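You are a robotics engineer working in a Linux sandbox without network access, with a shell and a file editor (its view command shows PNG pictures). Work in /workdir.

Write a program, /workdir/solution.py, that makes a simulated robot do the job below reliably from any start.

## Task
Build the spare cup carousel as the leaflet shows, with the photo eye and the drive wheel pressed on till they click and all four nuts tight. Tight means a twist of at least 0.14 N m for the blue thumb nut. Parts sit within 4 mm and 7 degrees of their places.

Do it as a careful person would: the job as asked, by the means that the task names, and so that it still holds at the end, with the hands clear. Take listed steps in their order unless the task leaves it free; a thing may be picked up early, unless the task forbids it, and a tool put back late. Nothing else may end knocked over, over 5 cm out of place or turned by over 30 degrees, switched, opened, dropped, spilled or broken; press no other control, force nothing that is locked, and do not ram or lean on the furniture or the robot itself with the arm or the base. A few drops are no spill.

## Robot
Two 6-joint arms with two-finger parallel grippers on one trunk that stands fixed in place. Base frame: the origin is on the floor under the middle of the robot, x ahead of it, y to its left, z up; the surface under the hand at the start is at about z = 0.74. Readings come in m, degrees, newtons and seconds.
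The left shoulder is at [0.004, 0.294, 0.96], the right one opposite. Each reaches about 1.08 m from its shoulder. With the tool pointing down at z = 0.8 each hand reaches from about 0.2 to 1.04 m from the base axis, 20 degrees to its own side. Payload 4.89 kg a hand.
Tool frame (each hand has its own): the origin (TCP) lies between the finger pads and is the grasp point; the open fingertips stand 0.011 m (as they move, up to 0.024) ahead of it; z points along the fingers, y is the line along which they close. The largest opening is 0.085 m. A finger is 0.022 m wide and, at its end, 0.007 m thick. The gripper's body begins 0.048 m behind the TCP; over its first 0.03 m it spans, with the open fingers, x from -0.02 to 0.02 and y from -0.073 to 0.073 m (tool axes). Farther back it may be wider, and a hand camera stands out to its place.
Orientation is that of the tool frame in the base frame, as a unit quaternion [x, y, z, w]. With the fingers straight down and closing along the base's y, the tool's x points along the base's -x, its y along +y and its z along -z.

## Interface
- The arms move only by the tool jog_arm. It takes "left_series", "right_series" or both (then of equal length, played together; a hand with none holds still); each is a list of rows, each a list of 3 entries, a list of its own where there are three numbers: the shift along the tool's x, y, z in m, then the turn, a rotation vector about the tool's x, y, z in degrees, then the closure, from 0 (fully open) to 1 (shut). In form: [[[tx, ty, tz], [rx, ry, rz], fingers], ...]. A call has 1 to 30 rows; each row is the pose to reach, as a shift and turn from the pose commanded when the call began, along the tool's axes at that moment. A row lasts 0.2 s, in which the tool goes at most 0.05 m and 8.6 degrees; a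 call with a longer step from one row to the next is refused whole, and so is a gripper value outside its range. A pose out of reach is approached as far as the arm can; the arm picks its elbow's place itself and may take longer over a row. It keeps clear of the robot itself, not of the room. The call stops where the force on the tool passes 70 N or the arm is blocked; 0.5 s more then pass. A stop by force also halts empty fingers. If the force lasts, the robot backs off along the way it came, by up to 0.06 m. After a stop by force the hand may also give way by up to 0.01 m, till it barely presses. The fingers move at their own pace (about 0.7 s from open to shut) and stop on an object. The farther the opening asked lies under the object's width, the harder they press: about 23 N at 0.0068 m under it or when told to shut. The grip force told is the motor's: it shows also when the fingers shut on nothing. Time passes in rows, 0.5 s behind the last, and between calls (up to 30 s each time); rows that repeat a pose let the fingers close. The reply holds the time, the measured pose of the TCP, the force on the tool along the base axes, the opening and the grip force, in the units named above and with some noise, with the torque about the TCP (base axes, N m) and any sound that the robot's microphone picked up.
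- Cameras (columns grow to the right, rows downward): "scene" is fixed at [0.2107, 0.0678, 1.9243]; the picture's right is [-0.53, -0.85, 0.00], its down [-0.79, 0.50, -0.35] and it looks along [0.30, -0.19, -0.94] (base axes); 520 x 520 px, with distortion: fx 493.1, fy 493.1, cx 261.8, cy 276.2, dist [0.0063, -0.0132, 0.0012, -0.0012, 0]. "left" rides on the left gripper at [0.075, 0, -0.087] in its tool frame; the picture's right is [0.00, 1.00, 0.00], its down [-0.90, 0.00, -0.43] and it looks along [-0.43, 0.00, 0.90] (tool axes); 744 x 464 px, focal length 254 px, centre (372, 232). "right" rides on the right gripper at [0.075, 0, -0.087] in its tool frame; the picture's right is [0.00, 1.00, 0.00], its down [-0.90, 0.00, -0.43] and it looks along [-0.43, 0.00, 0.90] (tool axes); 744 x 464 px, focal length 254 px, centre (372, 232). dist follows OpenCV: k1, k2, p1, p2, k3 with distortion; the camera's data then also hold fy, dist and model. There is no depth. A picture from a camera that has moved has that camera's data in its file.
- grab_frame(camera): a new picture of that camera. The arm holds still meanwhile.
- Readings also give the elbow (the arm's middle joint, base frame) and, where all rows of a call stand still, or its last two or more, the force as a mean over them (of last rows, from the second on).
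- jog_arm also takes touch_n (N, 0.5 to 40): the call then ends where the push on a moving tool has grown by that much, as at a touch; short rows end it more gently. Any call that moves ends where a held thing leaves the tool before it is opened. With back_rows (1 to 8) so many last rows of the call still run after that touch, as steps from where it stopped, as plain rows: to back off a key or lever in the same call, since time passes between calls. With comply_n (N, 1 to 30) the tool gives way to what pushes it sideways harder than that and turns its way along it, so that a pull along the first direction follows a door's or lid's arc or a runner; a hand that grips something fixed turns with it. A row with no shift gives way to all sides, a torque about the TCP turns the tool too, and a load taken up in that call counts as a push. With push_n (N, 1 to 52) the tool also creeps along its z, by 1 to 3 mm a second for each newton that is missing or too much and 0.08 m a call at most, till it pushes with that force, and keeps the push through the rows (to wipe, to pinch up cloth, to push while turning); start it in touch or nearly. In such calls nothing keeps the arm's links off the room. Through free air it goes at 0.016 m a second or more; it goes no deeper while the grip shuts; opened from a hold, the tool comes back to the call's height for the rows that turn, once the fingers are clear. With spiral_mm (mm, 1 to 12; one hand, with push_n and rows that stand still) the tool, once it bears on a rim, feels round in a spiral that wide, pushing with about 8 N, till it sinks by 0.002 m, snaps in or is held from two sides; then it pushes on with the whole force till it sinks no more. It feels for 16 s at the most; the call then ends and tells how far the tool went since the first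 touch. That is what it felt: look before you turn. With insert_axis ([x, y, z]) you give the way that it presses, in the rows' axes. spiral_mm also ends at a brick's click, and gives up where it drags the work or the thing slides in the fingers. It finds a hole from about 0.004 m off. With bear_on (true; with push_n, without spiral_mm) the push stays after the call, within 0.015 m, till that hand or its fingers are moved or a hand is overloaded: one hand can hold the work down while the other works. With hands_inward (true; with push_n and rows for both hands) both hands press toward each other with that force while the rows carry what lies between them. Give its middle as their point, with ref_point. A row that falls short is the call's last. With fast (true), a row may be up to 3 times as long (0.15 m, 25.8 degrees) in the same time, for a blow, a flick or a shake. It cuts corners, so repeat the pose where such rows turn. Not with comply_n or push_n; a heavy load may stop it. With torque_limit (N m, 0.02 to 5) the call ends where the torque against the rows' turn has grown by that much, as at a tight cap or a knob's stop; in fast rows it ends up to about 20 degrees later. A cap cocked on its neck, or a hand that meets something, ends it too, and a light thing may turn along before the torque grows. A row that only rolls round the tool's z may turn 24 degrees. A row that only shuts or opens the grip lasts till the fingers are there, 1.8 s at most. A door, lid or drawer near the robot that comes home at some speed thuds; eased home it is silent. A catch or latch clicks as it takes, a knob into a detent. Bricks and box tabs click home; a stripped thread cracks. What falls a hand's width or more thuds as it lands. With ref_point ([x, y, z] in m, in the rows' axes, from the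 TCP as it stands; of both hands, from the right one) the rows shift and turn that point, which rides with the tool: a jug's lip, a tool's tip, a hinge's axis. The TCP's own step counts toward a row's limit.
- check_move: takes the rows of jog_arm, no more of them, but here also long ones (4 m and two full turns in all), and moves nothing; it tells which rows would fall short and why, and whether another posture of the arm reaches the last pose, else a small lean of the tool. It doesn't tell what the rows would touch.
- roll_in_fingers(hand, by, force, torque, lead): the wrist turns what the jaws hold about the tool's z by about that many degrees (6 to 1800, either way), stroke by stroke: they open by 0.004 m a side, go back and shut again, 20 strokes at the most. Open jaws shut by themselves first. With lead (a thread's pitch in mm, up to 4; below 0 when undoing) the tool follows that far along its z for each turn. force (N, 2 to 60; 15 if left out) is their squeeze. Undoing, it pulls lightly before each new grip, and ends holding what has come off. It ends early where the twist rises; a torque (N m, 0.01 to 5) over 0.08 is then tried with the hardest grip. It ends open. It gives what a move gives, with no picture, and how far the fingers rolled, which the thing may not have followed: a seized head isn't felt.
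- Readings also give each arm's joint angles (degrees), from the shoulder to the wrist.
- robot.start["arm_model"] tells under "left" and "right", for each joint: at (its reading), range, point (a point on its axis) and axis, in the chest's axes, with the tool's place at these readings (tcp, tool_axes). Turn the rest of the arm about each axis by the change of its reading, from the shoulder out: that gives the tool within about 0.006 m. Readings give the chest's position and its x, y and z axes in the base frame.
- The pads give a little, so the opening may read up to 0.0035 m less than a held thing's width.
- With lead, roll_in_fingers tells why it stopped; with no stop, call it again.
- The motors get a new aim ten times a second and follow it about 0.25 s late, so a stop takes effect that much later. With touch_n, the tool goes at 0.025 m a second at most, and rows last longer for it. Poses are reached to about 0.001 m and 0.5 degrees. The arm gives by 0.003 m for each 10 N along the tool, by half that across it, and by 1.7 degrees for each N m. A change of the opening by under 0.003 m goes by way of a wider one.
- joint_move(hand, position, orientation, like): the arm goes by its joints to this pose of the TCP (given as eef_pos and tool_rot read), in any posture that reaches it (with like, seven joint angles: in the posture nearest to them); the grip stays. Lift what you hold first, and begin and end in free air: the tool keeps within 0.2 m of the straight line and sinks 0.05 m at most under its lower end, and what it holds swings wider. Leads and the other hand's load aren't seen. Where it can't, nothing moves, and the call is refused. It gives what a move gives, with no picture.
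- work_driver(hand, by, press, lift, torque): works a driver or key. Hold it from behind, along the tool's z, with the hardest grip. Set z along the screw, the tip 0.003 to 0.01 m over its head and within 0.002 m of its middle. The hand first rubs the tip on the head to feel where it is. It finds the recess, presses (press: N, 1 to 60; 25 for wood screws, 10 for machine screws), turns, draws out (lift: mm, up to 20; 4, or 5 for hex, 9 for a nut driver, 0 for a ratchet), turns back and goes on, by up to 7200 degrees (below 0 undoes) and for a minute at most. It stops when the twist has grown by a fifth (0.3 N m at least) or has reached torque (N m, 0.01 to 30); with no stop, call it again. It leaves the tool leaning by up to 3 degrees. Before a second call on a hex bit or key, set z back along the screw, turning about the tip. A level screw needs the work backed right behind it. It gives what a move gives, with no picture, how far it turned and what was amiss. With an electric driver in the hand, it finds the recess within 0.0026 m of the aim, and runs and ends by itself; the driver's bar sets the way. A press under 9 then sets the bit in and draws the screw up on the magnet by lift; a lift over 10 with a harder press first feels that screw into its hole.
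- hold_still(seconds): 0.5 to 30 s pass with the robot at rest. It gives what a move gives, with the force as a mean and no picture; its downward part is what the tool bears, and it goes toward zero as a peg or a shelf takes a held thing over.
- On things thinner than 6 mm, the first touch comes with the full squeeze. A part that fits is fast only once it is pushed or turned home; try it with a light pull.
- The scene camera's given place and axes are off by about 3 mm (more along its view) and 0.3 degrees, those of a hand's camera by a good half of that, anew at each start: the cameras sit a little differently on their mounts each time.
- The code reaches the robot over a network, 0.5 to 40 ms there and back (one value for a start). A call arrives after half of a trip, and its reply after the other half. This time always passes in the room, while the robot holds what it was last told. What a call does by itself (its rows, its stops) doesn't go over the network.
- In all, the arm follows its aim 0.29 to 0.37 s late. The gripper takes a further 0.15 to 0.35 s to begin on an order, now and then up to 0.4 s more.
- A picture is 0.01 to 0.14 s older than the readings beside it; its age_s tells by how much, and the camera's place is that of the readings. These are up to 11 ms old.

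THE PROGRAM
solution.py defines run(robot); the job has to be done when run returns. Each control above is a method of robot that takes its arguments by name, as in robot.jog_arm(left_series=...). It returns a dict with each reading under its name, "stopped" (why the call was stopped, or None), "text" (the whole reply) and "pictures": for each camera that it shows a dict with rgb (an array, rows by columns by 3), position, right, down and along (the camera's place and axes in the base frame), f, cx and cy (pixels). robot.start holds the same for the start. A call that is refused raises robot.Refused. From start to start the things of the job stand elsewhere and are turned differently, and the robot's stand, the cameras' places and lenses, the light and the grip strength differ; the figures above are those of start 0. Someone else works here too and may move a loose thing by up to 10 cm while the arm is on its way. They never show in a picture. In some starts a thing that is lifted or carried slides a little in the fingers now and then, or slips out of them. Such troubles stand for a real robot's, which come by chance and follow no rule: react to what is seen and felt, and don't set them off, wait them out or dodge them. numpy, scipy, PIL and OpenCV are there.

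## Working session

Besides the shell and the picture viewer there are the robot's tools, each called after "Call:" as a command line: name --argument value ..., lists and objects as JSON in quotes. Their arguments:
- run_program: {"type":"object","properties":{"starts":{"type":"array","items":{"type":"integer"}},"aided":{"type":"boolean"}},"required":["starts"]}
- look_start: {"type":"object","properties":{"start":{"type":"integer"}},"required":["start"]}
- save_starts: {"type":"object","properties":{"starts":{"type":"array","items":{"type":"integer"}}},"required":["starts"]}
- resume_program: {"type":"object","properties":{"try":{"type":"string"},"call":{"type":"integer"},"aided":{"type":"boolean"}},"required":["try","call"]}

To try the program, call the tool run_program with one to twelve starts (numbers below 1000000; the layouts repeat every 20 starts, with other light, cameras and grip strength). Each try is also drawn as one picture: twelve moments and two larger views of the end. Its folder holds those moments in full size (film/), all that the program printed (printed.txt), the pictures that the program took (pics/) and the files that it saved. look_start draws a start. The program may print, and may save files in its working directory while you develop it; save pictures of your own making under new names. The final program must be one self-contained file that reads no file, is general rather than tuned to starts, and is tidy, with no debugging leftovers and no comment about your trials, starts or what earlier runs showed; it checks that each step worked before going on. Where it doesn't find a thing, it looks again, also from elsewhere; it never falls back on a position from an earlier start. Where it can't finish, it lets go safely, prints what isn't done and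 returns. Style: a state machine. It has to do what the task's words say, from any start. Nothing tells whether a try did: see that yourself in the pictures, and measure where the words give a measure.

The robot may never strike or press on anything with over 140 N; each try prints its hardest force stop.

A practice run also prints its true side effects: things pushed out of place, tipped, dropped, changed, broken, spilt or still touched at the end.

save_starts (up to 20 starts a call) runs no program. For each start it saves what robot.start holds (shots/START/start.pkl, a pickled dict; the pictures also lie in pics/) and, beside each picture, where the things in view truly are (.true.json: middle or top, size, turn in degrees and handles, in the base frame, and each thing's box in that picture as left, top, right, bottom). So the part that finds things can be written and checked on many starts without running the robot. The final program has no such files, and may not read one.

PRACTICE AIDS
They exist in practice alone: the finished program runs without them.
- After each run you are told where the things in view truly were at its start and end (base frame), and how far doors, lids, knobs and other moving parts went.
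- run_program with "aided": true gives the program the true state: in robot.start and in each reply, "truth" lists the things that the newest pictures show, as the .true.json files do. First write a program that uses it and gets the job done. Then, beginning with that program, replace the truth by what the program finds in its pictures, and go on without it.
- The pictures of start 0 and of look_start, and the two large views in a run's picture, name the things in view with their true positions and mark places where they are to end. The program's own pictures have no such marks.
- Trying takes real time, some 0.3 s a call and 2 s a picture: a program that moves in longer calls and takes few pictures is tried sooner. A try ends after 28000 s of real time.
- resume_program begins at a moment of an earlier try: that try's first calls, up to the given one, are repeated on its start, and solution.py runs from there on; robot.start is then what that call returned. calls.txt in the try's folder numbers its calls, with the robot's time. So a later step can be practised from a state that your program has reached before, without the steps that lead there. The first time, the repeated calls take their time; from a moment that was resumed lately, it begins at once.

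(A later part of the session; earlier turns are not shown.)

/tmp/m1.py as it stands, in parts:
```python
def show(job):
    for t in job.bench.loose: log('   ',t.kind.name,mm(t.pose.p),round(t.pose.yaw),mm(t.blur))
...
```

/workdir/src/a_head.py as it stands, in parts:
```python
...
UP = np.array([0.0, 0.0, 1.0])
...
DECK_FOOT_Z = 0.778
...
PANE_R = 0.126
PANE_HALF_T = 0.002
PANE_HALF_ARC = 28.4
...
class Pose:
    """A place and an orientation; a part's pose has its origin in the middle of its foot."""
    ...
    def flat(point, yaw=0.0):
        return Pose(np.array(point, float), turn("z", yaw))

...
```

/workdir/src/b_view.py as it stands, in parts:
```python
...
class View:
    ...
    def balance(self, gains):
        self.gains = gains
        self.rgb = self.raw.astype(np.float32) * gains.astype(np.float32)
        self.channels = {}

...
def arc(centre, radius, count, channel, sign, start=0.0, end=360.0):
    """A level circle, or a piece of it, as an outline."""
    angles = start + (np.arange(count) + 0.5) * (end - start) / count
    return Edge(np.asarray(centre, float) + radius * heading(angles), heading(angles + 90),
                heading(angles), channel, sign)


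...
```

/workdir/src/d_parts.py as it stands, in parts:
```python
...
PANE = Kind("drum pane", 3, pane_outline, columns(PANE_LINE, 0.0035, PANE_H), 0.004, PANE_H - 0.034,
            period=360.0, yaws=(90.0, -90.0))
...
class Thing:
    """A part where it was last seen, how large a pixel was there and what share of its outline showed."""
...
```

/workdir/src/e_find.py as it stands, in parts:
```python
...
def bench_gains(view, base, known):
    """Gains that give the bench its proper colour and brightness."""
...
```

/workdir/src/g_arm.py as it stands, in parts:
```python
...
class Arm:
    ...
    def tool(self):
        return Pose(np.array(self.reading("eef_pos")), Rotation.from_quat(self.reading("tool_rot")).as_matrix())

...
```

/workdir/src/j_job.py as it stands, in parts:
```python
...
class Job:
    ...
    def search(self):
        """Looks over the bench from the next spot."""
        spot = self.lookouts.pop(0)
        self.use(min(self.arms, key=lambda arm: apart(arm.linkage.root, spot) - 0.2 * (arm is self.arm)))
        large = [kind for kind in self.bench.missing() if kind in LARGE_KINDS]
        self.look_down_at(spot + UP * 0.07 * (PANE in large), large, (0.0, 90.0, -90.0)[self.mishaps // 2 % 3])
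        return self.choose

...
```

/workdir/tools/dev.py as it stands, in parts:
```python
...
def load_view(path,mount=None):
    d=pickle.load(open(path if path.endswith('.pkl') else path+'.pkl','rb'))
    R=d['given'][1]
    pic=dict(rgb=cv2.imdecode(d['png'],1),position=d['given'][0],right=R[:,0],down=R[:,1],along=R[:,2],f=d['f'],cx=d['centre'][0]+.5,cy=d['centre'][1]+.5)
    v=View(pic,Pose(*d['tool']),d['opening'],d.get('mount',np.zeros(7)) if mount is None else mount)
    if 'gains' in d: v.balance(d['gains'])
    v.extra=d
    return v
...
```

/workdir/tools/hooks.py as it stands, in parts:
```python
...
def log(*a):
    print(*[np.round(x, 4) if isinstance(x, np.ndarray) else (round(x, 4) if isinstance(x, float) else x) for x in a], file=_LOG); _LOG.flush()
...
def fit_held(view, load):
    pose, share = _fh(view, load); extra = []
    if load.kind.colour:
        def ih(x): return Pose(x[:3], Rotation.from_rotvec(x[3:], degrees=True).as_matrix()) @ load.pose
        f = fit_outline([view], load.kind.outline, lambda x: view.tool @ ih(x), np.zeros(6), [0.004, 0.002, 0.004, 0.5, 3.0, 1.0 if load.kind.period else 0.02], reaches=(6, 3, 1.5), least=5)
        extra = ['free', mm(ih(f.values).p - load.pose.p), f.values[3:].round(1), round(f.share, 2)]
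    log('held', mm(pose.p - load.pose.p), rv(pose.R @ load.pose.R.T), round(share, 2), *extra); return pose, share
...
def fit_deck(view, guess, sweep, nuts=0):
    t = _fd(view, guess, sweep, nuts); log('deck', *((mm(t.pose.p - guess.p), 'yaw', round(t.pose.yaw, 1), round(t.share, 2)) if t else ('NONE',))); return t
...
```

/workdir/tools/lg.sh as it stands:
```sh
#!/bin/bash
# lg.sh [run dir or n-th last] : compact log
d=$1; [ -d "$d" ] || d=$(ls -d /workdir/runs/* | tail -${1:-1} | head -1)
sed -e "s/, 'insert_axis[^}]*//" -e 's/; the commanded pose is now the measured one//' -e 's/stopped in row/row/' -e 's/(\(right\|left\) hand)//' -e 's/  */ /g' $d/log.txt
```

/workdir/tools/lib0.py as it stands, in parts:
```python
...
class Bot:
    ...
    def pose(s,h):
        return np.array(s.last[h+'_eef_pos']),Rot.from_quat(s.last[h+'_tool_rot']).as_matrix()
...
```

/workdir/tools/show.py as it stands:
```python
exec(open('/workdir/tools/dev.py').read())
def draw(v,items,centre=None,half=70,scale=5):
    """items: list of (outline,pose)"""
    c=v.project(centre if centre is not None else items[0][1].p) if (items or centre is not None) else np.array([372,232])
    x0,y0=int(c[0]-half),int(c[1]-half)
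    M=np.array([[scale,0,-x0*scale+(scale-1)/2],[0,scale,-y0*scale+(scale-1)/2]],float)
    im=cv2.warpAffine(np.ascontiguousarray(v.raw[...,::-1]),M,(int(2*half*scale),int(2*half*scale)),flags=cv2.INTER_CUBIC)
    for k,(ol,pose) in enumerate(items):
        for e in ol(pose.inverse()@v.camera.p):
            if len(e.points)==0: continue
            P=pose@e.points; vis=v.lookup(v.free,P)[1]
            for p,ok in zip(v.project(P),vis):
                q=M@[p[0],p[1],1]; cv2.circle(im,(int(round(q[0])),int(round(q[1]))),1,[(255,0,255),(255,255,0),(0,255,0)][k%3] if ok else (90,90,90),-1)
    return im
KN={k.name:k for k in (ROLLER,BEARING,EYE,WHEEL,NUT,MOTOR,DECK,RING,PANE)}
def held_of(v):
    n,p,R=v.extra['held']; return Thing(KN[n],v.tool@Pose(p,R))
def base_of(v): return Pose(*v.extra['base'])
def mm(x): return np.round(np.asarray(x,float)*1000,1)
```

Call:
run_program --starts '[1,7,8,2]'

```text
start 1: the program ran to its end; ended at 1337 s after 376 calls; force stops 0; side effects: none; picture: runs/013_start1/film.png
truly, at the start (base frame, m): yellow ball roller middle [0.579, -0.263, 0.76], turned -159.0 degrees; yellow ball roller middle [0.429, -0.486, 0.76], turned 120.0 degrees; yellow ball roller middle [0.694, -0.476, 0.76], turned -139.0 degrees; yellow ball roller middle [0.498, -0.445, 0.76], turned 94.0 degrees; yellow ball roller middle [0.874, -0.364, 0.76], turned 20.0 degrees; yellow ball roller middle [0.437, -0.174, 0.76], turned -159.0 degrees; ball bearing middle [0.531, -0.124, 0.747], turned 149.0 degrees; green gear motor middle [0.475, -0.38, 0.757], turned -75.0 degrees; carousel deck middle [0.644, 0.474, 0.758], turned 72.0 degrees; hub ring middle [0.679, -0.162, 0.746], turned 11.0 degrees; curved drum pane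 middle [0.695, -0.282, 0.825], turned 0.0 degrees; curved drum pane middle [0.695, -0.318, 0.825], turned 0.0 degrees; curved drum pane middle [0.695, -0.354, 0.825], turned 0.0 degrees; red photo eye middle [0.77, 0.019, 0.747], turned 150.0 degrees; orange drive wheel middle [0.434, -0.034, 0.747], turned -117.0 degrees; blue thumb nut middle [0.554, -0.186, 0.747], turned 162.0 degrees
truly, at the end (base frame, m): yellow ball roller middle [0.652, 0.174, 0.772], turned -70.0 degrees; yellow ball roller middle [0.48, 0.074, 0.772], turned -180.0 degrees; yellow ball roller middle [0.538, -0.025, 0.772], turned -94.0 degrees; yellow ball roller middle [0.537, 0.174, 0.772], turned -146.0 degrees; yellow ball roller middle [0.652, -0.025, 0.772], turned 35.0 degrees; ball bearing middle [0.595, 0.074, 0.785], turned 108.0 degrees; green gear motor middle [0.596, 0.008, 0.769], turned -90.0 degrees; carousel deck middle [0.594, 0.073, 0.796], turned -92.0 degrees; hub ring middle [0.594, 0.073, 0.801], turned 88.0 degrees; curved drum pane middle [0.657, 0.174, 0.875], turned 148.0 degrees; curved drum pane middle [0.713, 0.07, 0.875], turned 89.0 degrees; curved drum pane middle [0.65, -0.032, 0.875], turned 28.0 degrees; red photo eye middle [0.595, 0.074, 0.801], turned -165.0 degrees; blue thumb nut middle [0.561, 0.042, 0.814], turned 107.0 degrees; blue thumb nut middle [0.626, 0.04, 0.814], turned 117.0 degrees; blue thumb nut middle [0.563, 0.107, 0.814], turned 78.0 degrees
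The carousel is built.

start 7: the program ran to its end; ended at 1278 s after 367 calls; force stops 0; side effects: none; picture: runs/013_start7/film.png
truly, at the start (base frame, m): yellow ball roller middle [0.438, -0.123, 0.76], turned -127.0 degrees; yellow ball roller middle [0.591, -0.468, 0.76], turned -122.0 degrees; yellow ball roller middle [0.442, -0.258, 0.76], turned 102.0 degrees; yellow ball roller middle [0.445, -0.392, 0.76], turned 169.0 degrees; yellow ball roller middle [0.8, -0.418, 0.76], turned 19.0 degrees; yellow ball roller middle [0.489, -0.535, 0.76], turned -68.0 degrees; ball bearing middle [0.532, -0.356, 0.747], turned 101.0 degrees; green gear motor middle [0.514, -0.272, 0.757], turned -83.0 degrees; carousel deck middle [0.621, 0.351, 0.758], turned -80.0 degrees; hub ring middle [0.697, -0.256, 0.746], turned 78.0 degrees; curved drum pane middle [0.695, -0.382, 0.825], turned 0.0 degrees; curved drum pane middle [0.695, -0.418, 0.825], turned 0.0 degrees; curved drum pane middle [0.695, -0.454, 0.825], turned 0.0 degrees; red photo eye middle [0.427, -0.065, 0.747], turned -5.0 degrees; orange drive wheel middle [0.474, -0.187, 0.747], turned 59.0 degrees; blue thumb nut middle [0.531, -0.202, 0.747], turned -98.0 degrees
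truly, at the end (base frame, m): yellow ball roller middle [0.537, -0.126, 0.772], turned -92.0 degrees; yellow ball roller middle [0.653, -0.125, 0.772], turned -167.0 degrees; carousel deck middle [0.596, -0.027, 0.796], turned -92.0 degrees; hub ring middle [0.596, -0.027, 0.801], turned 179.0 degrees; curved drum pane middle [0.685, -0.381, 0.825], turned -5.0 degrees; curved drum pane middle [0.695, -0.418, 0.825], turned 0.0 degrees; curved drum pane middle [0.695, -0.454, 0.825], turned 0.0 degrees; red photo eye middle [0.595, -0.026, 0.801], turned 10.0 degrees; blue thumb nut middle [0.563, -0.058, 0.814], turned -52.0 degrees; blue thumb nut middle [0.628, -0.06, 0.814], turned 159.0 degrees; blue thumb nut middle [0.564, 0.007, 0.814], turned -30.0 degrees; blue thumb nut middle [0.629, 0.005, 0.814], turned -180.0 degrees; carousel leaflet middle [0.9, -0.066, 0.873], turned -85.0 degrees
Mishap: the ball roller slipped out of the fingers
Mishap: the drum pane doesn't go in
CRASH ~~~~~^^^^^^^^^^^^^^^^^^^^^^^^^^^^^^^
  File "solution.py", line 1973, in persistent_id
    if type(o).__name__ == 'Place': return ('PLACE', [p is o for p in PLACES].index(True))
                                                     ~~~~~~~~~~~~~~~~~~~~~~~~~~~~~~^^^^^^
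ValueError: True is not in list

start 8: the program ran to its end; ended at 1355 s after 398 calls; force stops 0; side effects: none; picture: runs/013_start8/film.png
truly, at the start (base frame, m): yellow ball roller middle [0.422, -0.334, 0.76], turned -144.0 degrees; yellow ball roller middle [0.501, -0.389, 0.76], turned -55.0 degrees; yellow ball roller middle [0.615, -0.508, 0.76], turned 0.0 degrees; yellow ball roller middle [0.443, -0.436, 0.76], turned 123.0 degrees; yellow ball roller middle [0.557, -0.567, 0.76], turned 133.0 degrees; yellow ball roller middle [0.553, -0.43, 0.76], turned 164.0 degrees; ball bearing middle [0.507, -0.196, 0.747], turned -79.0 degrees; green gear motor middle [0.573, -0.303, 0.757], turned 177.0 degrees; carousel deck middle [0.663, 0.365, 0.758], turned -80.0 degrees; hub ring middle [0.702, -0.257, 0.746], turned 40.0 degrees; curved drum pane middle [0.695, -0.382, 0.825], turned 0.0 degrees; curved drum pane middle [0.695, -0.418, 0.825], turned 0.0 degrees; curved drum pane middle [0.695, -0.454, 0.825], turned 0.0 degrees; red photo eye middle [0.451, -0.215, 0.747], turned -30.0 degrees; orange drive wheel middle [0.702, -0.575, 0.747], turned 153.0 degrees; blue thumb nut middle [0.51, -0.3, 0.747], turned -119.0 degrees
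truly, at the end (base frame, m): yellow ball roller middle [0.537, -0.126, 0.772], turned 2.0 degrees; yellow ball roller middle [0.652, -0.126, 0.772], turned -179.0 degrees; carousel deck middle [0.596, -0.027, 0.796], turned -92.0 degrees; hub ring middle [0.595, -0.027, 0.801], turned -2.0 degrees; curved drum pane middle [0.701, -0.291, 0.756], turned 6.0 degrees; curved drum pane middle [0.695, -0.418, 0.825], turned 0.0 degrees; curved drum pane middle [0.695, -0.454, 0.825], turned 0.0 degrees; red photo eye middle [0.595, -0.026, 0.801], turned -45.0 degrees; blue thumb nut middle [0.562, -0.058, 0.814], turned -124.0 degrees; blue thumb nut middle [0.627, -0.06, 0.814], turned -97.0 degrees; blue thumb nut middle [0.564, 0.007, 0.814], turned -32.0 degrees; blue thumb nut middle [0.629, 0.005, 0.814], turned 24.0 degrees; carousel leaflet middle [0.926, -0.117, 0.873], turned -94.0 degrees
Mishap: the ball roller slipped out of the fingers
Mishap: the drum pane doesn't go in
CRASH ~~~~~^^^^^^^^^^^^^^^^^^^^^^^^^^^^^^^
  File "solution.py", line 1973, in persistent_id
    if type(o).__name__ == 'Place': return ('PLACE', [p is o for p in PLACES].index(True))
                                                     ~~~~~~~~~~~~~~~~~~~~~~~~~~~~~~^^^^^^
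ValueError: True is not in list

start 2: the program ran to its end; ended at 1298 s after 446 calls; force stops 0; side effects: none; picture: runs/013_start2/film.png
truly, at the start (base frame, m): yellow ball roller middle [0.607, -0.247, 0.76], turned -177.0 degrees; yellow ball roller middle [0.653, -0.241, 0.76], turned 167.0 degrees; yellow ball roller middle [0.643, -0.396, 0.76], turned 10.0 degrees; yellow ball roller middle [0.533, -0.1, 0.76], turned 21.0 degrees; yellow ball roller middle [0.562, -0.284, 0.76], turned -57.0 degrees; yellow ball roller middle [0.64, -0.115, 0.76], turned -163.0 degrees; ball bearing middle [0.578, -0.172, 0.747], turned 30.0 degrees; green gear motor middle [0.629, -0.064, 0.757], turned -177.0 degrees; carousel deck middle [0.721, 0.505, 0.758], turned -88.0 degrees; hub ring middle [0.802, -0.128, 0.746], turned 116.0 degrees; curved drum pane middle [0.795, -0.232, 0.825], turned 0.0 degrees; curved drum pane middle [0.795, -0.268, 0.825], turned 0.0 degrees; curved drum pane middle [0.795, -0.304, 0.825], turned 0.0 degrees; red photo eye middle [0.512, 0.294, 0.747], turned 59.0 degrees; orange drive wheel middle [0.656, -0.182, 0.747], turned -103.0 degrees; blue thumb nut middle [0.79, -0.377, 0.747], turned -80.0 degrees
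truly, at the end (base frame, m): carousel deck middle [0.695, 0.123, 0.796], turned -92.0 degrees; hub ring middle [0.695, 0.123, 0.801], turned 88.0 degrees; curved drum pane middle [0.795, -0.232, 0.825], turned 0.0 degrees; curved drum pane middle [0.795, -0.268, 0.825], turned 0.0 degrees; curved drum pane middle [0.795, -0.304, 0.825], turned 0.0 degrees; red photo eye middle [0.695, 0.124, 0.801], turned 44.0 degrees; blue thumb nut middle [0.662, 0.092, 0.814], turned -125.0 degrees; blue thumb nut middle [0.974, -0.279, 0.747], turned 128.0 degrees; blue thumb nut middle [0.729, 0.155, 0.814], turned 73.0 degrees; blue thumb nut middle [0.664, 0.157, 0.814], turned -68.0 degrees; box of grease middle [0.705, -0.695, 0.755], turned 3.0 degrees
Mishap: no hand can get at the thumb nut
Mishap: no hand can get at the thumb nut
Mishap: no hand can get at the thumb nut
Mishap: no hand can get at the thumb nut
Mishap: no hand can get at the thumb nut
Mishap: no hand can get at the thumb nut
Mishap: no hand can get at the thumb nut
Mishap: no hand can get at the thumb nut
Mishap: no hand can get at the thumb nut
Not done: thumb nut, drum pane, drum pane, drum pane
```

```bash
cd /workdir; cat /tmp/t6.out | grep -v "is built"; for s in 1 7 8 2; do grep wall runs/013_start$s/log.txt | sed -n '1p;$p'; done; tools/lg.sh runs/013_start1 | cut -c1-200 | awk '/-- choose thumb nut 12/,/END/' | grep -v "^-- \(grasp\|carry\|approach\|aim\|release\|check\)" | grep -v "PIC" | head -48
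```

```text
2 +nut +nut +nut roL roL roL roL roL ro be ey mo wh deL riL nuL nuL nuL nu pa* paL pa* paL pa | rows 2013 calls 244 49s route 1.5s leaf 0.79 rollerz 38
Mishap: no hand can get at the gear motor
4 +nut +nut +nut ro ro ro ro ro ro be ey | rows 696 calls 87 21s route 1.5s leaf 1.51 rollerz 37
5 +nut +nut +nut ro ro ro ro ro ro be ey mo wh deL riL nuL nuL nuL nu pa* paL paR12 pa | rows 1883 calls 230 49s route 2.2s leaf 1.10 rollerz 34
Mishap: no hand can get at the thumb nut
13 +nut +nut +nut ro ro ro ro ro ro be ey mo wh deL riL nuL nuL nu | rows 1340 calls 168 38s route 1.5s leaf 0.91 rollerz 36
Mishap: no hand can get at the gear motor
14 +nut +nut +nut ro ro ro ro ro ro be ey | rows 692 calls 88 21s route 1.8s leaf 0.95 rollerz 34
18 +nut +nut +nut roL roL roL roL ro ro be ey mo wh deL riL nuL nuL nuL nuL pa* paL pa* paL pa | rows 2022 calls 244 49s route 2.5s leaf 0.76 rollerz 36
19 +nut +nut +nut roL roL roL roL ro roR24 be ey mo wh deL riL nuL nuL nuL24* nuL nuL12* nuL paR12* paL paR12* paL paR12 | rows 2181 calls 263 50s route 2.0s leaf 0.88 rollerz 39
3 +nut +nut +nut ro ro ro ro ro roR12 be ey mo wh deL riL nuL nuL nuL nuL pa pa pa | rows 1740 calls 218 45s route 2.0s leaf 0.96 rollerz 35
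6 +nut +nut +nut ro ro ro ro ro ro be ey mo wh de ri nu nu nu nu pa pa pa | rows 1727 calls 215 45s route 1.9s leaf 0.92 rollerz 35
7 +nut +nut +nut ro ro ro ro roR12 roR12 be ey mo wh deL riL nuL nuL nuL nuL pa pa pa | rows 1708 calls 216 43s route 1.7s leaf 1.00 rollerz 38
8 +nut +nut +nut ro ro ro ro ro ro be ey mo wh deL riL nuL nuL nuL nuL pa pa pa | rows 1799 calls 219 47s route 1.9s leaf 0.66 rollerz 37
9 +nut +nut +nut ro ro ro ro ro ro be ey mo wh de ri nu nu nu nuR12* nu pa pa pa | rows 1791 calls 227 44s route 1.8s leaf 0.80 rollerz 36
10 +nut +nut +nut ro ro ro ro ro roR24 be ey mo wh deL ri nu nu nuL nu paR-12 paR12 pa | rows 1942 calls 222 44s route 2.1s leaf 1.11 rollerz 38
11 +nut +nut +nut ro ro ro ro ro ro be ey mo wh deL riL nuL nuL nuL nuL paL paL pa | rows 1807 calls 221 48s route 2.3s leaf 1.02 rollerz 36
12 +nut +nut +nut ro ro ro ro ro ro be ey mo whR12 deL ri nu nu nuL nu paR-12 paR12 pa | rows 1877 calls 220 50s route 2.2s leaf 1.11 rollerz 34
15 +nut +nut +nut ro ro ro ro ro ro be ey mo wh deL riL nuL nuL nuL nuL pa pa pa | rows 1821 calls 218 57s route 2.2s leaf 0.95 rollerz 36
16 +nut +nut +nut ro ro ro ro ro ro be ey mo wh deL ri nu nu nu nu pa pa pa | rows 1748 calls 218 50s route 2.1s leaf 0.99 rollerz 37
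17 +nut +nut +nut ro ro ro ro ro ro be ey mo wh de ri nu nu nu nu pa pa pa | rows 1750 calls 218 49s route 2.0s leaf 0.91 rollerz 36
-- locate ball roller 0 wall 76992
-- finish  19 wall 80496
-- locate ball roller 0 wall 76991
-- choose drum pane 16 wall 80098
-- locate ball roller 0 wall 76992
-- choose drum pane 16 wall 80180
-- locate ball roller 0 wall 76990
-- choose thumb nut 15 wall 80070
-- choose thumb nut 12 wall 77764
plan left tilt 0 cost 0.77 from [775.9 164.4 740. ] lean 0 FINAL
 #202 409s jog_ l n2 p[594.2 33.9 883.7] F[ 0.3 -0.1 -0.6] T[-0.02 0.02 -0.02] w39.6 g0 
 #203 412s jog_ l n13 p[776.2 163.1 798.7] F[ 0. -1.1 0.3] T[ 0.02 -0.01 -0.02] w39.6 g0 
 #205 414s jog_ l n2 p[775.1 166.1 782.2] F[ 0.4 0.6 -0.1] T[ 0.04 -0.03 0.02] w39.6 g0 
 #206 415s jog_ l n4 {'touch_n': 5} p[775.9 166.3 767.2] F[ 0.2 0. -0.4] T[-0.01 -0.01 0.04] w39.6 g0 
 #207 416s jog_ l n2 p[775.3 166.1 767.3] F[-0.6 0.3 -0.3] T[0.03 0. 0.01] w39.6 g0 
 #208 418s jog_ l n2 p[775.3 166.1 767.3] F[-0.2 -0.5 -0.3] T[ 0.02 0. -0.03] w20.7 g40 
 #209 424s jog_ l n22 p[627. 106.1 865.3] F[ 0.3 -0.6 0.2] T[0. 0.02 0.02] w20.7 g40 
held [-0.2 0.2 -0. ] [-0. -0. 0.] 0.6 free [ 1.9 0.4 -2.5] [ 0. 1.1 -0. ] 0.75
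deck [-0.2 0.2 0. ] yaw -0.8 0.74
-- catch thumb nut 12
 #211 426s jog_ l n6 p[628.1 106.1 844.3] F[ 0.5 -1. -0.9] T[ 0. -0.02 0.02] w20.7 g39 
 #212 427s jog_ l n2 p[627.3 105.9 844.4] F[-0.7 -0.2 -0.2] T[0. 0.03 0.03] w20.7 g40 
 #213 429s jog_ l n14 {'touch_n': 4} p[626.8 106.3 840.2] F[ 0.1 -0.9 0.5] T[-0.05 0.07 -0.01] w20.7 g40 row 7 : TOUCH
touch [-0.6 0.2 5.9] [-0.2 0. -0.2]
 #214 433s jog_ l n18 {'push_n': 4} p[627.7 106.5 840. ] F[-0.2 -0.7 3.2] T[-0.19 -0.04 0.01] w20.7 g40 
 #215 435s jog_ l n7 {'touch_n': 7} p[627.5 106.5 840.1] F[-0.3 0. -5.4] T[-0.01 -0.07 0.03] w20.7 g40 
 #216 436s jog_ l n1 p[627.6 106.5 840.1] F[ 0.3 -0.2 -3.2] T[-0.01 -0.06 0. ] w20.7 g39 
-- screw thumb nut 12
 #217 486s roll l n0 {'by': 720, 'force': 15, 'torque': 0.22, 'lead': 1.0} p[627.4 105.6 837.4] F[ 0.6 -0.2 0.4] T[0. 0.04 0.01] w31.8 g0 fingers rolled: 720.0 | strokes: 5
 #218 535s roll l n0 {'by': 720, 'force': 15, 'torque': 0.22, 'lead': 1.0} p[626.7 105.4 835.3] F[0. 0.1 0. ] T[ 0. 0.01 -0.01] w31.8 g0 fingers rolled: 720.0 | strokes: 5
 #219 592s roll l n0 {'by': 720, 'force': 15, 'torque': 0.22, 'lead': 1.0} p[628.1 104.4 834.2] F[ 0.3 -0.4 0.4] T[-0.02 0.01 -0.01] w32.4 g0 fingers rolled: 622.0 | strokes: 6 | stopped: the twist at
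 #220 593s jog_ l n2 p[628.2 104.4 834.2] F[-0.5 0.1 -0.4] T[ 0.01 -0.02 0.01] w39.5 g0 
 #221 595s jog_ l n4 p[627.6 103.7 865.6] F[-0.8 0. -0.7] T[-0.02 0. 0. ] w39.5 g0 
deck [-0.4 0.4 0. ] yaw -3.9 0.76
seen [0.1 0.1 0. ] 0.0 0.87
-- choose thumb nut 13 wall 78311
-- turn_deck thumb nut 13
 #223 597s jog_ l n2 p[627.6 103.7 865.5] F[-0.5 -0.5 0.4] T[-0.01 -0.02 -0.01] w0.0 g32 
 #224 599s jog_ l n9 p[505.2 81.1 828. ] F[ 0. 0.3 -0.2] T[ 0.04 -0.02 -0.03] w0.0 g32 
 #225 601s jog_ l n7 {'touch_n': 4} p[504.2 80. 819. ] F[ 0.3 -0.3 0.2] T[-0.01 0. 0.02] w0.0 g30 row 7 : TOUCH
 #226 604s jog_ l n10 {'push_n': 6} p[504.2 79.9 818.8] F[-1.7 1.2 6.9] T[0.01 0.04 0. ] w0.0 g29 
 #227 606s jog_ l n8 {'push_n': 6} p[504.9 75.3 818.7] F[0.7 1.6 6.9] T[ 0.03 -0.06 0.02] w0.0 g30 
 #228 608s jog_ l n7 p[504.5 75.3 876.5] F[ 0.5 -1.2 -0.1] T[ 0.02 -0.05 -0.01] w0.0 g32 
 #229 610s jog_ l n2 p[504.3 75.1 876.7] F[ 0. -0.1 -0.5] T[ 0.01 -0.04 -0.01] w85.2 g0 
deck [ 1.1 -1.7 0. ] yaw -1.6 0.78
-- choose thumb nut 13 wall 78358
plan left tilt 0 cost 0.91 from [443.1 168.7 740. ] lean 0 FINAL
 #231 612s jog_ l n2 p[504.3 75.1 876.7] F[-0.9 0.2 -1. ] T[-0.02 0.01 0.01] w39.0 g0 
 #232 615s jog_ l n10 p[443.7 168.6 797.4] F[-0.5 0.2 0.5] T[-0.01 -0.02 0. ] w39.0 g0 
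 #234 616s jog_ l n2 p[442.7 168.5 783.9] F[ 0.3 0.5 -0.5] T[ 0.01 0. -0.01] w39.0 g0 
 #235 618s jog_ l n4 {'touch_n': 5} p[443.8 169. 766.5] F[-0.5 -0.1 -0.1] T[-0.02 0.02 0. ] w39.0 g0 
 #236 619s jog_ l n2 p[442.6 168.4 767.6] F[ 0. 0.1 -0.4] T[ 0. 0.02 -0.02] w39.0 g0 
 #237 620s jog_ l n2 p[442.6 168.4 767.6] F[ 0.4 -1.2 0.1] T[ 0. 0. -0.01] w21.1 g40 
 #238 626s jog_ l n19 p[564.6 107.2 865.8] F[-1.1 0.5 0.2] T[ 0. -0.02 -0.01] w21.1 g40 
held [ 0.3 -0.1 -0. ] [ 0. -0. -0.] 0.64 free [ 1.4 -0. -1.9] [-0. -1.4 -0. ] 0.76
deck [-0.5 0.3 0. ] yaw -1.6 0.78
```

View /workdir/runs/013_start1/film.png

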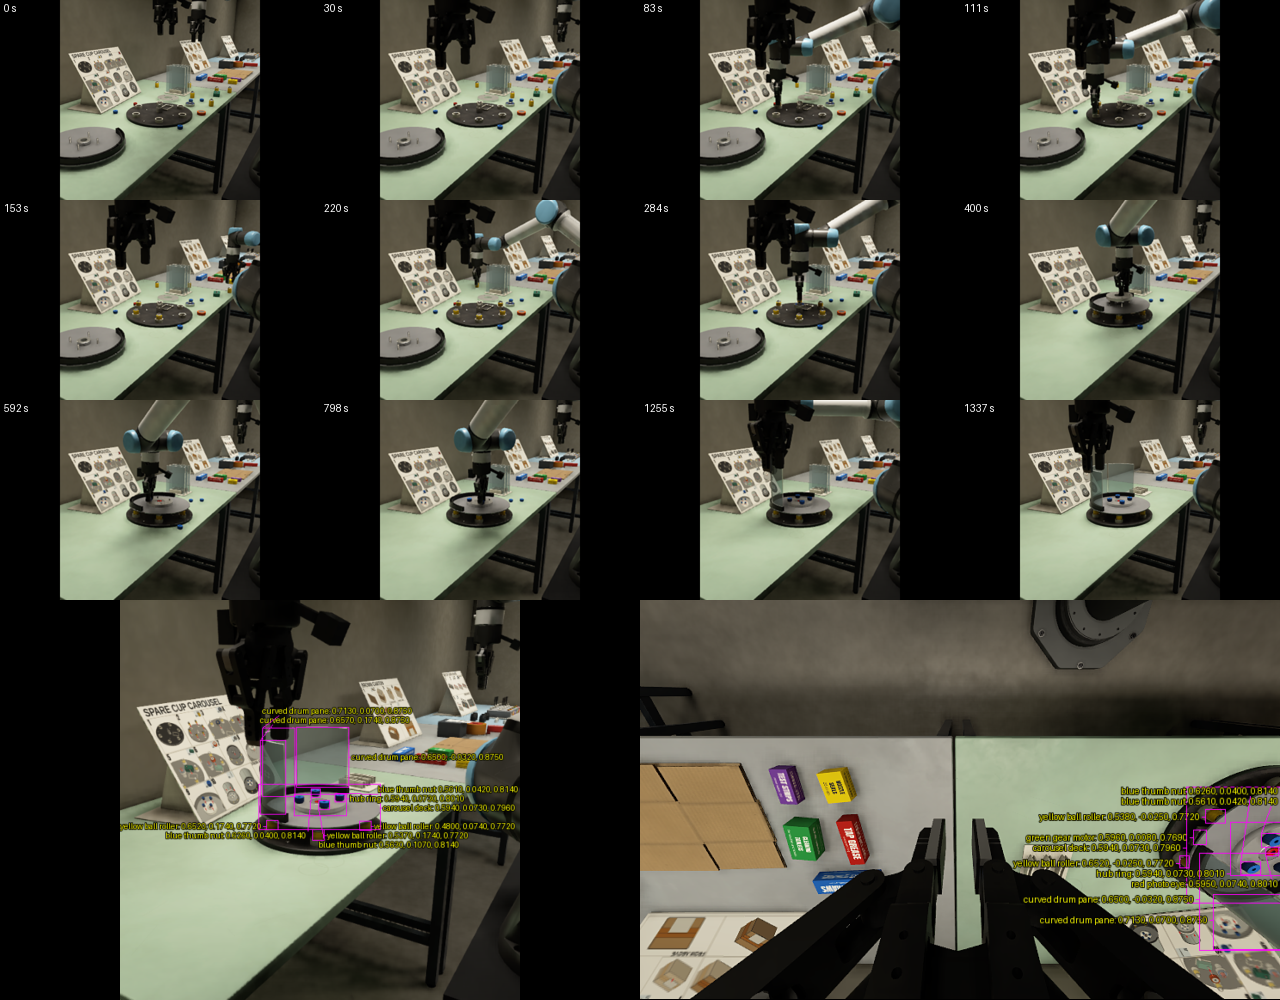

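```bash
cd /workdir && cat > tools/sum.sh <<'EOF'
#!/bin/bash
# sum.sh dir : one line per part
python3 - "$1" <<'P'
import sys,re
out=''
for l in open(sys.argv[1]+'/log.txt'):
    l=re.sub(r'\s+',' ',l.strip()).replace('[ ','[').replace(' ]',']')
    if l.startswith('plan'): out+='\n'+cur+' '+re.sub(r'plan (.)\w+ tilt (\S+) cost \S+ from \[(\d+)\S* (-?\d+)\S* \S+ lean (\d+) (\w)\w+',r'\1\2 (\3,\4) \5\6',l).replace(' 0F','')
    elif l.startswith('-- choose'): cur=l.split()[-4][:4]+l.split()[-3]
    elif l.startswith('held'): out+=' h'+re.sub(r'held (\[.*?\]) (\[.*?\]) (\S+).*',r'\1\2\3' if cur[:4] in('pane','deck','ring') else r'\1\3',l).replace('[0. 0. 0.]','')
    elif l.startswith('touch'): out+=' t'+re.sub(r'touch (\[.*?\]).*',r'\1',l)
    elif l.startswith('seen'): out+=' s'+l[5:]
    elif l.startswith('deck') and ('NONE' in l or cur[:4]=='pane'): out+=' d'+re.sub(r'deck .* yaw ','',l)
    elif l.startswith('FAIL'): out+=' '+l
    elif re.match(r'-- (turn_deck|press|search|put_back|give_up|finish)',l): out+=' <'+l.split()[1]+'>'
    elif 'rolled' in l: out+=' r'+re.search(r'rolled: (\d+)',l).group(1)
    elif 'heard' in l: out+=' ('+re.search(r'heard: (\w+)',l).group(1)+')'
    elif l.startswith('-- locate'): cur='loc'
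    elif l.startswith('cal'): out+=' cal'+l.split()[-1]
    elif l.startswith('missing') and l!='missing [] []': out+=' '+l
print(out.replace('-0. ','0 ').replace('. ',' ').replace('.]',']').replace('-0]','0]'))
P
EOF
chmod +x tools/sum.sh; tools/sum.sh runs/013_start1 | tail -8; echo; tools/sum.sh runs/013_start7; echo;  tools/sum.sh runs/013_start8
```

```text
ring11 l0 (679,-164) h[0.5 0.6 -0.1][0.1 0 -0.1]0.99 t[-0.3 -0.3 9.1] s[0.1 -0.2 0] -0.1 0.9
nut12 l0 (775,164) h[-0.2 0.2 0]0.6 t[-0.6 0.2 5.9] r720 r720 r622 s[0.1 0.1 0] 0.0 0.87 <turn_deck>
nut13 l0 (443,168) h[0.3 -0.1 0]0.64 t[-0.3 -0.2 6.2] r720 r720 r622 s[0.3 0.1 0] 0.0 0.88
nut14 l0 (555,-187) h[0.4 0.2 0]0.74 t[0 -0.1 6.1] r720 r720 r608 s[0.3 0.1 0] 0.0 0.84 <turn_deck>
nut15 l0 (506,-225) h[0.3 0 0]0.65 t[-0.5 -0.1 6.4] r720 r720 r629 s[0.2 0.1 0] 0.0 0.82
pane16 r0 (694,-292) h[1.1 -0.1 -1.1][0 -0.3 0.1]0.83 d-1.7 0.97 t[-0.1 0.7 19.2] h[0.6 -0.1 0.4][0.1 0.1 0]0.77 d-1.7 0.97 t[0.7 -0.4 18.7] h[-0.3 -0.2 -0.1][0 0.1 0]0.82 d-1.6 0.96 t[0.9 0.2 18.2] h[-0.6 0.2 -0.1][-0.2 -0.3 0]0.79 d-1.7 0.97 t[0 1.4 19.3] h[0.1 0.1 -0.2][0 -0.1 -0.1]0.83 d-1.6 0.97 t[-2 -0.5 19] h[-0.2 0.1 0.1][-0.1 0 0.1]0.77 d-1.6 0.98 t[0.6 -0.6 1] d-1.6 0.98 s[1 -0.7 0] 0.2 0.75
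pane17 r0 (693,-328) h[-0.7 0.3 2.3][-0.5 -0.5 0.5]0.76 d-1.7 0.96 t[-0.2 0.3 -1.9] d-1.6 0.96 s[0.5 -0.8 0] 0.2 0.69
pane18 r0 (693,-363) h[-1.5 0 0.5][-0.2 -0.6 -0.8]0.67 d-1.6 0.94 t[0.1 0.8 0.1] d-1.6 0.95 s[-0.5 -1.4 0] -0.2 0.62 <finish>

 s[0.6 0.1 0] 2.0 0.65 cal1.0 ddeck NONE ddeck NONE cal1.0
roll0 r0 (436,-123) h[0.4 -1.3 0]0.87 t[0.4 -0.3 0.3] s[0.3 0 0] 0.0 0.62
roll1 r0 (443,-260) h[2.5 -1.4 0]0.98 t[0.1 -0.2 14.2] s[1.4 1.1 0] 0.0 0.66
roll2 r0 (446,-394) h[1.2 -1.4 0]0.87 t[-0.2 0.1 0.2] s[0.1 0.7 0] 0.0 0.66
roll3 r0 (490,-537) h[1.9 -1.1 0]0.83 t[0.1 -0.1 0.2] s[0.3 -0.1 0] 0.0 0.64
roll4 r0 (592,-468) h[0.9 -1.2 0]0.67 t[0.2 -0.5 0] s[0.5 -0.3 0] 0.0 0.58
roll5 r12 (800,-420) h[4.3 0 -0.9]0.28 FAIL the ball roller slipped out of the fingers <search>
roll5 r0 (654,-125) h[0.4 -1.1 0]0.69 t[0.7 0.3 9] s[1 0.4 0] 0.0 0.64
bear6 r0 (532,-357) h[2 -1.1 0]0.99 t[-0.3 0.2 0.9] s[0.1 0.4 0] 0.0 1.0
eye7 r0 (426,-66) h[0.9 -1.4 0]0.85 t[-0.4 -0.1 6.9] (snap) s[-0.1 -0.1 0] 0.0 0.95
moto8 r0 (514,-273) h[0.7 -0.3 0]0.67 t[0.2 -0.2 0.2] s[0.1 0.6 0] -0.0 0.99
whee9 r0 (473,-188) h[1 0.2 0]0.96 t[0.9 1.2 9.1] (snap) s[-0.1 0.4 0] 0.0 0.98
deck10 l0 (619,349) h[-0.3 -0.2 -0.7][0.1 -0.3 -0.2]0.71 t[0.2 0.3 1.1] s[0 0 0] -0.0 0.67
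ring11 l0 (698,-255) h[1 0.5 0.1][0 0 -0.5]0.97 t[0.2 0 9.4] s[0.3 0.2 0] 0.1 0.84
nut12 l0 (717,129) h[0.2 0.5 0]0.62 t[-0.3 0 5.9] r720 r720 r593 s[0 -0.3 0] 0.0 0.81
nut13 l0 (420,141) h[-1 0.3 0]0.62 t[-0.2 0.7 4.9] r720 r720 r618 s[0.1 0.1 0] 0.0 0.94
nut14 l0 (530,-202) h[0.4 0.4 0]0.82 t[-0.6 -0.2 6.5] r720 r720 r618 s[0.2 0.1 0] 0.0 0.94
nut15 r0 (437,-465) h[0.7 -0.8 0]0.64 t[0.3 -0.2 5.6] r720 r720 r625 s[0.3 0.4 0] 0.0 0.74 <turn_deck> d-0.7 0.89
pane16 r0 (698,-389) h[2 -0.2 -0.7][0.3 0.4 -0.5]0.8 d-0.6 0.95 t[-0.2 0.5 18.9] h[0.9 -1.2 -0.3][0.5 0.1 -0.1]0.74 d-0.7 0.96 t[1.3 1 19.1] h[1.1 -0.5 0.1][0.1 0.4 0.2]0.79 d-0.6 0.95 t[1.6 1 19.8] h[-0.7 0.7 -0.6][-0.2 -0.2 -0.2]0.84 d-0.8 0.95 t[0.4 1 20] h[-0.1 0.4 0.2][-0.1 -0.1 -0.1]0.79 d-1.0 0.96 t[-0.4 0.1 19.6] h[-0.3 0.1 -0.5][-0.1 0 -0.1]0.84 d-1.1 0.96 t[0.1 0.3 20.5] h[1.2 -0.5 -0.1][0.2 0.5 0.2]0.8 d-1.2 0.95 t[1.5 1.5 20.3] h[1.3 -1.5 0.4][0.4 0.4 0.1]0.76 d-1.2 0.94 t[-0.3 2.2 20.4] h[-1.2 1.1 0][-0.4 -0.4 -0.1]0.84 d-1.3 0.97 t[-0.4 -0.5 19.9] h[1.2 -0.5 0.6][0.2 0.5 0.2]0.76 d-1.4 0.97 t[3.3 0.4 19.8] FAIL the drum pane doesn't go in <put_back>

 s[-0.3 0.4 0] 1.8 0.61 cal1.0 ddeck NONE ddeck NONE cal1.0
roll0 r0 (418,-335) h[1 0.3 0]0.84 t[-0.7 -0.3 -0.1] s[0.2 0 0] 0.0 0.64
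roll1 r0 (501,-390) h[0.7 0.5 0]0.84 t[0.7 -0.1 0] s[1.5 0.3 0] 0.0 0.7
roll2 r0 (553,-430) h[0.6 0.7 0]0.93 t[-0.1 0.4 0] s[0.5 0.1 0] 0.0 0.61
roll3 r0 (442,-436) h[0.9 0.5 0]0.96 t[1 0 11.7] s[0.3 -0.1 0] 0.0 0.62
roll4 r0 (615,-509) h[0.9 0.5 0]0.77 t[-0.3 0 1] s[0.3 -0.4 0] 0.0 0.64
roll5 r0 (556,-567) FAIL the ball roller slipped out of the fingers <search>
roll5 r0 (610,-153) h[0 0.3 0]0.79 t[0.6 0.9 -1.5] s[0.3 0.4 0] 0.0 0.67
bear6 r0 (506,-196) h[0 0.7 0]1.0 t[-0.4 0.7 0.4] s[-0.6 0.4 0] 0.0 1.0
eye7 r0 (450,-215) h[-0.6 0.5 0]0.84 (snap) t[0.5 0.2 -0.8] s[0.3 0.2 0] 0.0 0.96
moto8 r0 (574,-303) h[1 0.8 0]0.63 t[0.4 -0.7 2.8] s[-0.7 0.9 0] -0.0 0.97
whee9 r0 (702,-577) h[-1.2 0.8 0]0.94 t[0.5 0 8.1] (snap) s[-0.4 -0.3 0] 0.0 1.0
deck10 l0 (666,365) h[-0.6 0.7 -0.6][0.2 -0.3 -0.5]0.71 t[-0.7 0.3 0.5] s[0 0 0] -0.0 0.79
ring11 l0 (702,-254) h[0.3 -0.2 -0.4][0 0.1 0.3]0.99 t[0.5 -1.1 11.7] s[-0.1 -0.3 0] -0.1 0.89
nut12 l0 (783,-45) h[0.2 0.1 0]0.54 t[0.4 0.2 5.9] r720 r720 r623 s[0.1 -0.1 0] 0.0 0.91
nut13 l0 (819,140) h[-0.3 0.7 0]0.66 t[-0.1 1.1 6] r720 r720 r598 s[0.2 -0.2 0] 0.0 0.87 <turn_deck>
nut14 l0 (508,-300) h[0.3 0.2 0]0.62 t[0.1 -0.3 6] r720 r720 r617 s[0.2 0 0] 0.0 0.96 <turn_deck>
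nut15 l0 (430,-273) h[-0.4 0.3 0]0.6 t[-0.5 0.8 5.8] r720 r720 r623 s[0.1 -0.1 0] 0.0 0.88 <turn_deck> d-1.8 0.87
pane16 r0 (696,-390) h[-0.9 -0.5 -0.9][0 0.3 -1.2]0.84 d-1.6 0.97 t[0 0.5 19.5] h[1.4 -0.7 -0.4][0.2 0.5 0.1]0.79 d-1.7 0.97 t[0 0.9 20.1] h[-0.1 0.2 -0.2][-0.1 -0.1 -0.2]0.87 d-1.8 0.97 t[1.4 0.7 20.1] h[0.6 -0.4 0.1][0.2 0.2 0.1]0.8 d-1.9 0.97 t[0.3 1.8 20.2] h[-1 0.8 0.6][-0.3 -0.3 0.1]0.81 d-1.9 0.97 t[-0.1 0.3 19.2] h[0.7 -0.7 -0.6][0.2 0.3 0]0.8 d-1.9 0.97 t[1.1 -1.1 20] h[-0.4 0.8 0.1][-0.2 -0.1 0]0.85 d-1.9 0.97 t[1.6 1.2 19] h[-0.4 0.1 -0.1][0 -0.1 -0.2]0.85 d-1.8 0.97 t[-1.4 2.4 19.7] h[1 -0.4 0][0.1 0.3 0.2]0.81 d-1.9 0.98 t[-1.1 -1.5 19.8] h[-0.1 -0.4 -0.1][0.1 0.1 0.1]0.82 d-1.9 0.96 t[1.7 -1.9 20.2] FAIL the drum pane doesn't go in <put_back>
```

```bash
cd /workdir && tools/lg.sh runs/013_start8 | cut -c1-190 | awk '/-- choose drum pane 16/,/END/' | grep -v "^-- \(grasp\|carry\|approach\|release\|check\|try_\|insert\)" | sed -n '1,45p'; tools/lg.sh runs/013_start8 | cut -c1-190 | tail -42 | head -16
```

```text
-- choose drum pane 16 wall 80134
-- turn_deck drum pane 16
 #323 1230s jog_ l n2 p[622.5 -61.2 867.9] F[0.2 0.2 0.2] T[-0.01 0. 0.03] w0.1 g32 
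 #324 1232s jog_ l n9 p[504.6 -19.1 829.2] F[-0.3 -0.4 0.5] T[ 0. -0.01 0.02] w0.1 g32 
 #325 1234s jog_ l n8 {'touch_n': 4} p[504.1 -20.2 819. ] F[ 0.4 -0.2 0.9] T[ 0.02 0. -0.03] w0.1 g29 row 8 : TOUCH
 #326 1237s jog_ l n10 {'push_n': 6} p[504.1 -20.3 818.9] F[-0.8 0.2 4.8] T[0.01 0.01 0. ] w0.1 g29 
 #327 1240s jog_ l n9 {'push_n': 6} p[504.4 -25.1 818.7] F[-0.3 2.7 6.5] T[ 0.03 0.04 -0.02] w0.1 g29 
 #328 1242s jog_ l n7 p[503.8 -25.9 875.4] F[ 0.1 0.2 -0.1] T[ 0.02 0. -0.04] w0.1 g31 
 #329 1243s jog_ l n2 p[503.8 -26. 875.3] F[0.6 0.9 0.4] T[-0.02 -0.03 0.03] w84.8 g0 
 #330 PIC left
deck [ 0.1 -0.8 0. ] yaw -1.8 0.87
-- choose drum pane 16 wall 80180
plan right tilt 0 cost 3.91 from [ 696.6 -390. 745. ] lean 0 FINAL
 #331 1249s jog_ l n24 p[ 403.1 518.8 1050.5] F[0.4 0.5 0.2] T[ 0.02 0.01 -0.02] w84.8 g0 
 #332 1251s jog_ r n2 p[ 401. -518.3 1053. ] F[ 0.4 -0.4 0.1] T[-0.02 0.02 -0.01] w15.8 g0 
 #333 1255s jog_ r n16 p[ 696.4 -389.7 947.6] F[-0.5 0.5 -0.4] T[-0.02 0. -0.02] w15.8 g0 
 #334 PIC right
 #335 1256s jog_ r n2 p[ 693.2 -390.3 934.7] F[ 0.3 0.4 -0.3] T[0.02 0.01 0.01] w15.8 g0 
 #336 1258s jog_ r n8 {'touch_n': 5} p[ 693.7 -389.1 895.4] F[-0.1 0.4 -0.7] T[0.02 0.02 0.04] w15.8 g0 
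 #337 1260s jog_ r n2 p[ 693.6 -389.1 895.5] F[ 0.2 -0.7 0. ] T[-0.02 0.02 -0.03] w4.9 g37 
 #338 1268s jog_ r n30 p[753.3 -82.9 986.9] F[ 0.1 0.5 -0.8] T[-0.01 -0.02 -0.01] w4.9 g36 
 #339 1272s jog_ r n17 p[660.9 80.9 975.3] F[ 0.8 0. -0.7] T[ 0. -0.02 -0.01] w4.9 g36 
-- aim drum pane 16
 #340 PIC right
held [-0.9 -0.5 -0.9] [-0. 0.3 -1.2] 0.84
deck [-0.7 -0.1 0. ] yaw -1.6 0.97
 #341 1274s jog_ r n3 p[660.7 79.3 965.4] F[ 0.5 0.1 -0.3] T[-0.02 0. -0.03] w4.9 g36 
 #342 1275s jog_ r n2 p[660.7 79.6 966.1] F[ 0.2 -0.3 -1.2] T[-0.03 0.03 -0.02] w4.9 g36 
 #343 1276s jog_ r n9 {'touch_n': 4} p[660.9 79.6 964. ] F[0.3 0.3 0.1] T[-0.04 -0.05 0.03] w4.9 g36 row 3 : TOUCH
touch [-0. 0.5 19.5] [ 0.3 0. -0.2]
 #344 1278s jog_ r n10 {'push_n': 6} p[661. 79.8 963.9] F[-0.7 0.5 5.6] T[-0.15 0.02 -0.03] w4.9 g36 
above 19.4
 #345 1280s jog_ r n2 p[660.6 79.7 967.3] F[-0.3 0. -0.7] T[-0.01 -0.01 0. ] w4.9 g37 
-- aim drum pane 16
 #346 PIC right
held [ 1.4 -0.7 -0.4] [0.2 0.5 0.1] 0.79
deck [0.1 0.2 0. ] yaw -1.7 0.97
 #347 1281s jog_ r n2 p[660.7 79.7 966.3] F[-0.3 0.1 -1.6] T[0. 0.06 0. ] w4.9 g36 
 #348 1282s jog_ r n9 {'touch_n': 4} p[660.8 79.9 964.2] F[ 0.2 -0.1 0.3] T[-0.04 -0.07 0. ] w4.9 g36 row 3 : TOUCH
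touch [ 0. 0.9 20.1] [ 0.3 -0.1 0.4]
 #349 1285s jog_ r n10 {'push_n': 6} p[660.8 80.4 963.6] F[-0.8 1. 5.3] T[-0.21 -0.16 -0.02] w4.9 g36 
above 19.5
 #350 1286s jog_ r n2 p[661.7 78.7 967.8] F[ 1.1 -0.4 -1.1] T[ 0.03 -0.03 0.01] w4.9 g37 
-- aim drum pane 16
 #351 PIC right
-- aim drum pane 16
 #389 PIC right
held [-0.1 -0.4 -0.1] [0.1 0.1 0.1] 0.82
deck [-0.2 0.3 0. ] yaw -1.9 0.96
-- insert drum pane 16
 #390 1334s jog_ r n2 p[663.8 79.2 965.5] F[ 0.3 0.4 -0.5] T[ 0.02 -0.01 0.01] w4.9 g36 
 #391 1335s jog_ r n2 p[663.6 77.8 964.9] F[-0.1 -0.1 -0.6] T[ 0. -0.02 0.01] w4.9 g36 
 #392 1336s jog_ r n8 {'touch_n': 4} p[663.5 77.6 964.2] F[-0.4 -0.6 -0.2] T[-0.02 -0.03 -0.04] w4.9 g37 row 2 : TOUCH
touch [ 1.7 -1.9 20.2] [ 0. -0.1 -0.1]
 #393 1339s jog_ r n10 {'push_n': 6} p[663.6 78.1 963.7] F[-1.1 0.1 5.2] T[-0.21 -0.01 -0.04] w4.9 g37 
-- try_again drum pane 16
above 19.7
FAIL the drum pane doesn't go in
-- recover drum pane 16
-- put_back drum pane 16
-- carry drum pane 16
```

```bash
cd /workdir && cat > /tmp/v3.py <<'EOF'
exec(open('/workdir/tools/show.py').read())
v=load_view('/workdir/runs/013_start8/v346'); base=base_of(v); v.balance(bench_gains(v,base,v.gains))
n,p,R=v.extra['held']; pose,sh=fit_held(v,Thing(PANE,Pose(p,R))); H=v.tool@pose
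d=fit_deck(v,Pose.flat(base.p+UP*DECK_FOOT_Z,-1.7),10,4)
print(mm(H.p),H.yaw,mm(d.pose.p),d.pose.yaw, mm(v.camera.p))
def foot(eye): return [arc([-PANE_R,0,0],PANE_R+s*PANE_HALF_T,40,'grey',0,-PANE_HALF_ARC,PANE_HALF_ARC) for s in(-1,1)]
a=draw(v,[],H.p+UP*0.08,half=200,scale=2.5)
b=draw(v,[(pane_outline,H),(partial(deck_outline,nuts=4),d.pose),(foot,H)],H.p+UP*0.08,half=200,scale=2.5)
cv2.imwrite('/workdir/view/a.png',np.hstack([a[:,150:850],b[:,150:850]]))
EOF
python3 /tmp/v3.py
```

```text
[661.3  80.7 818.2] 58.168988699286324 [593.8 -27.  778.1] -1.681402108164569 [ 722.4   38.7 1050.6]
```

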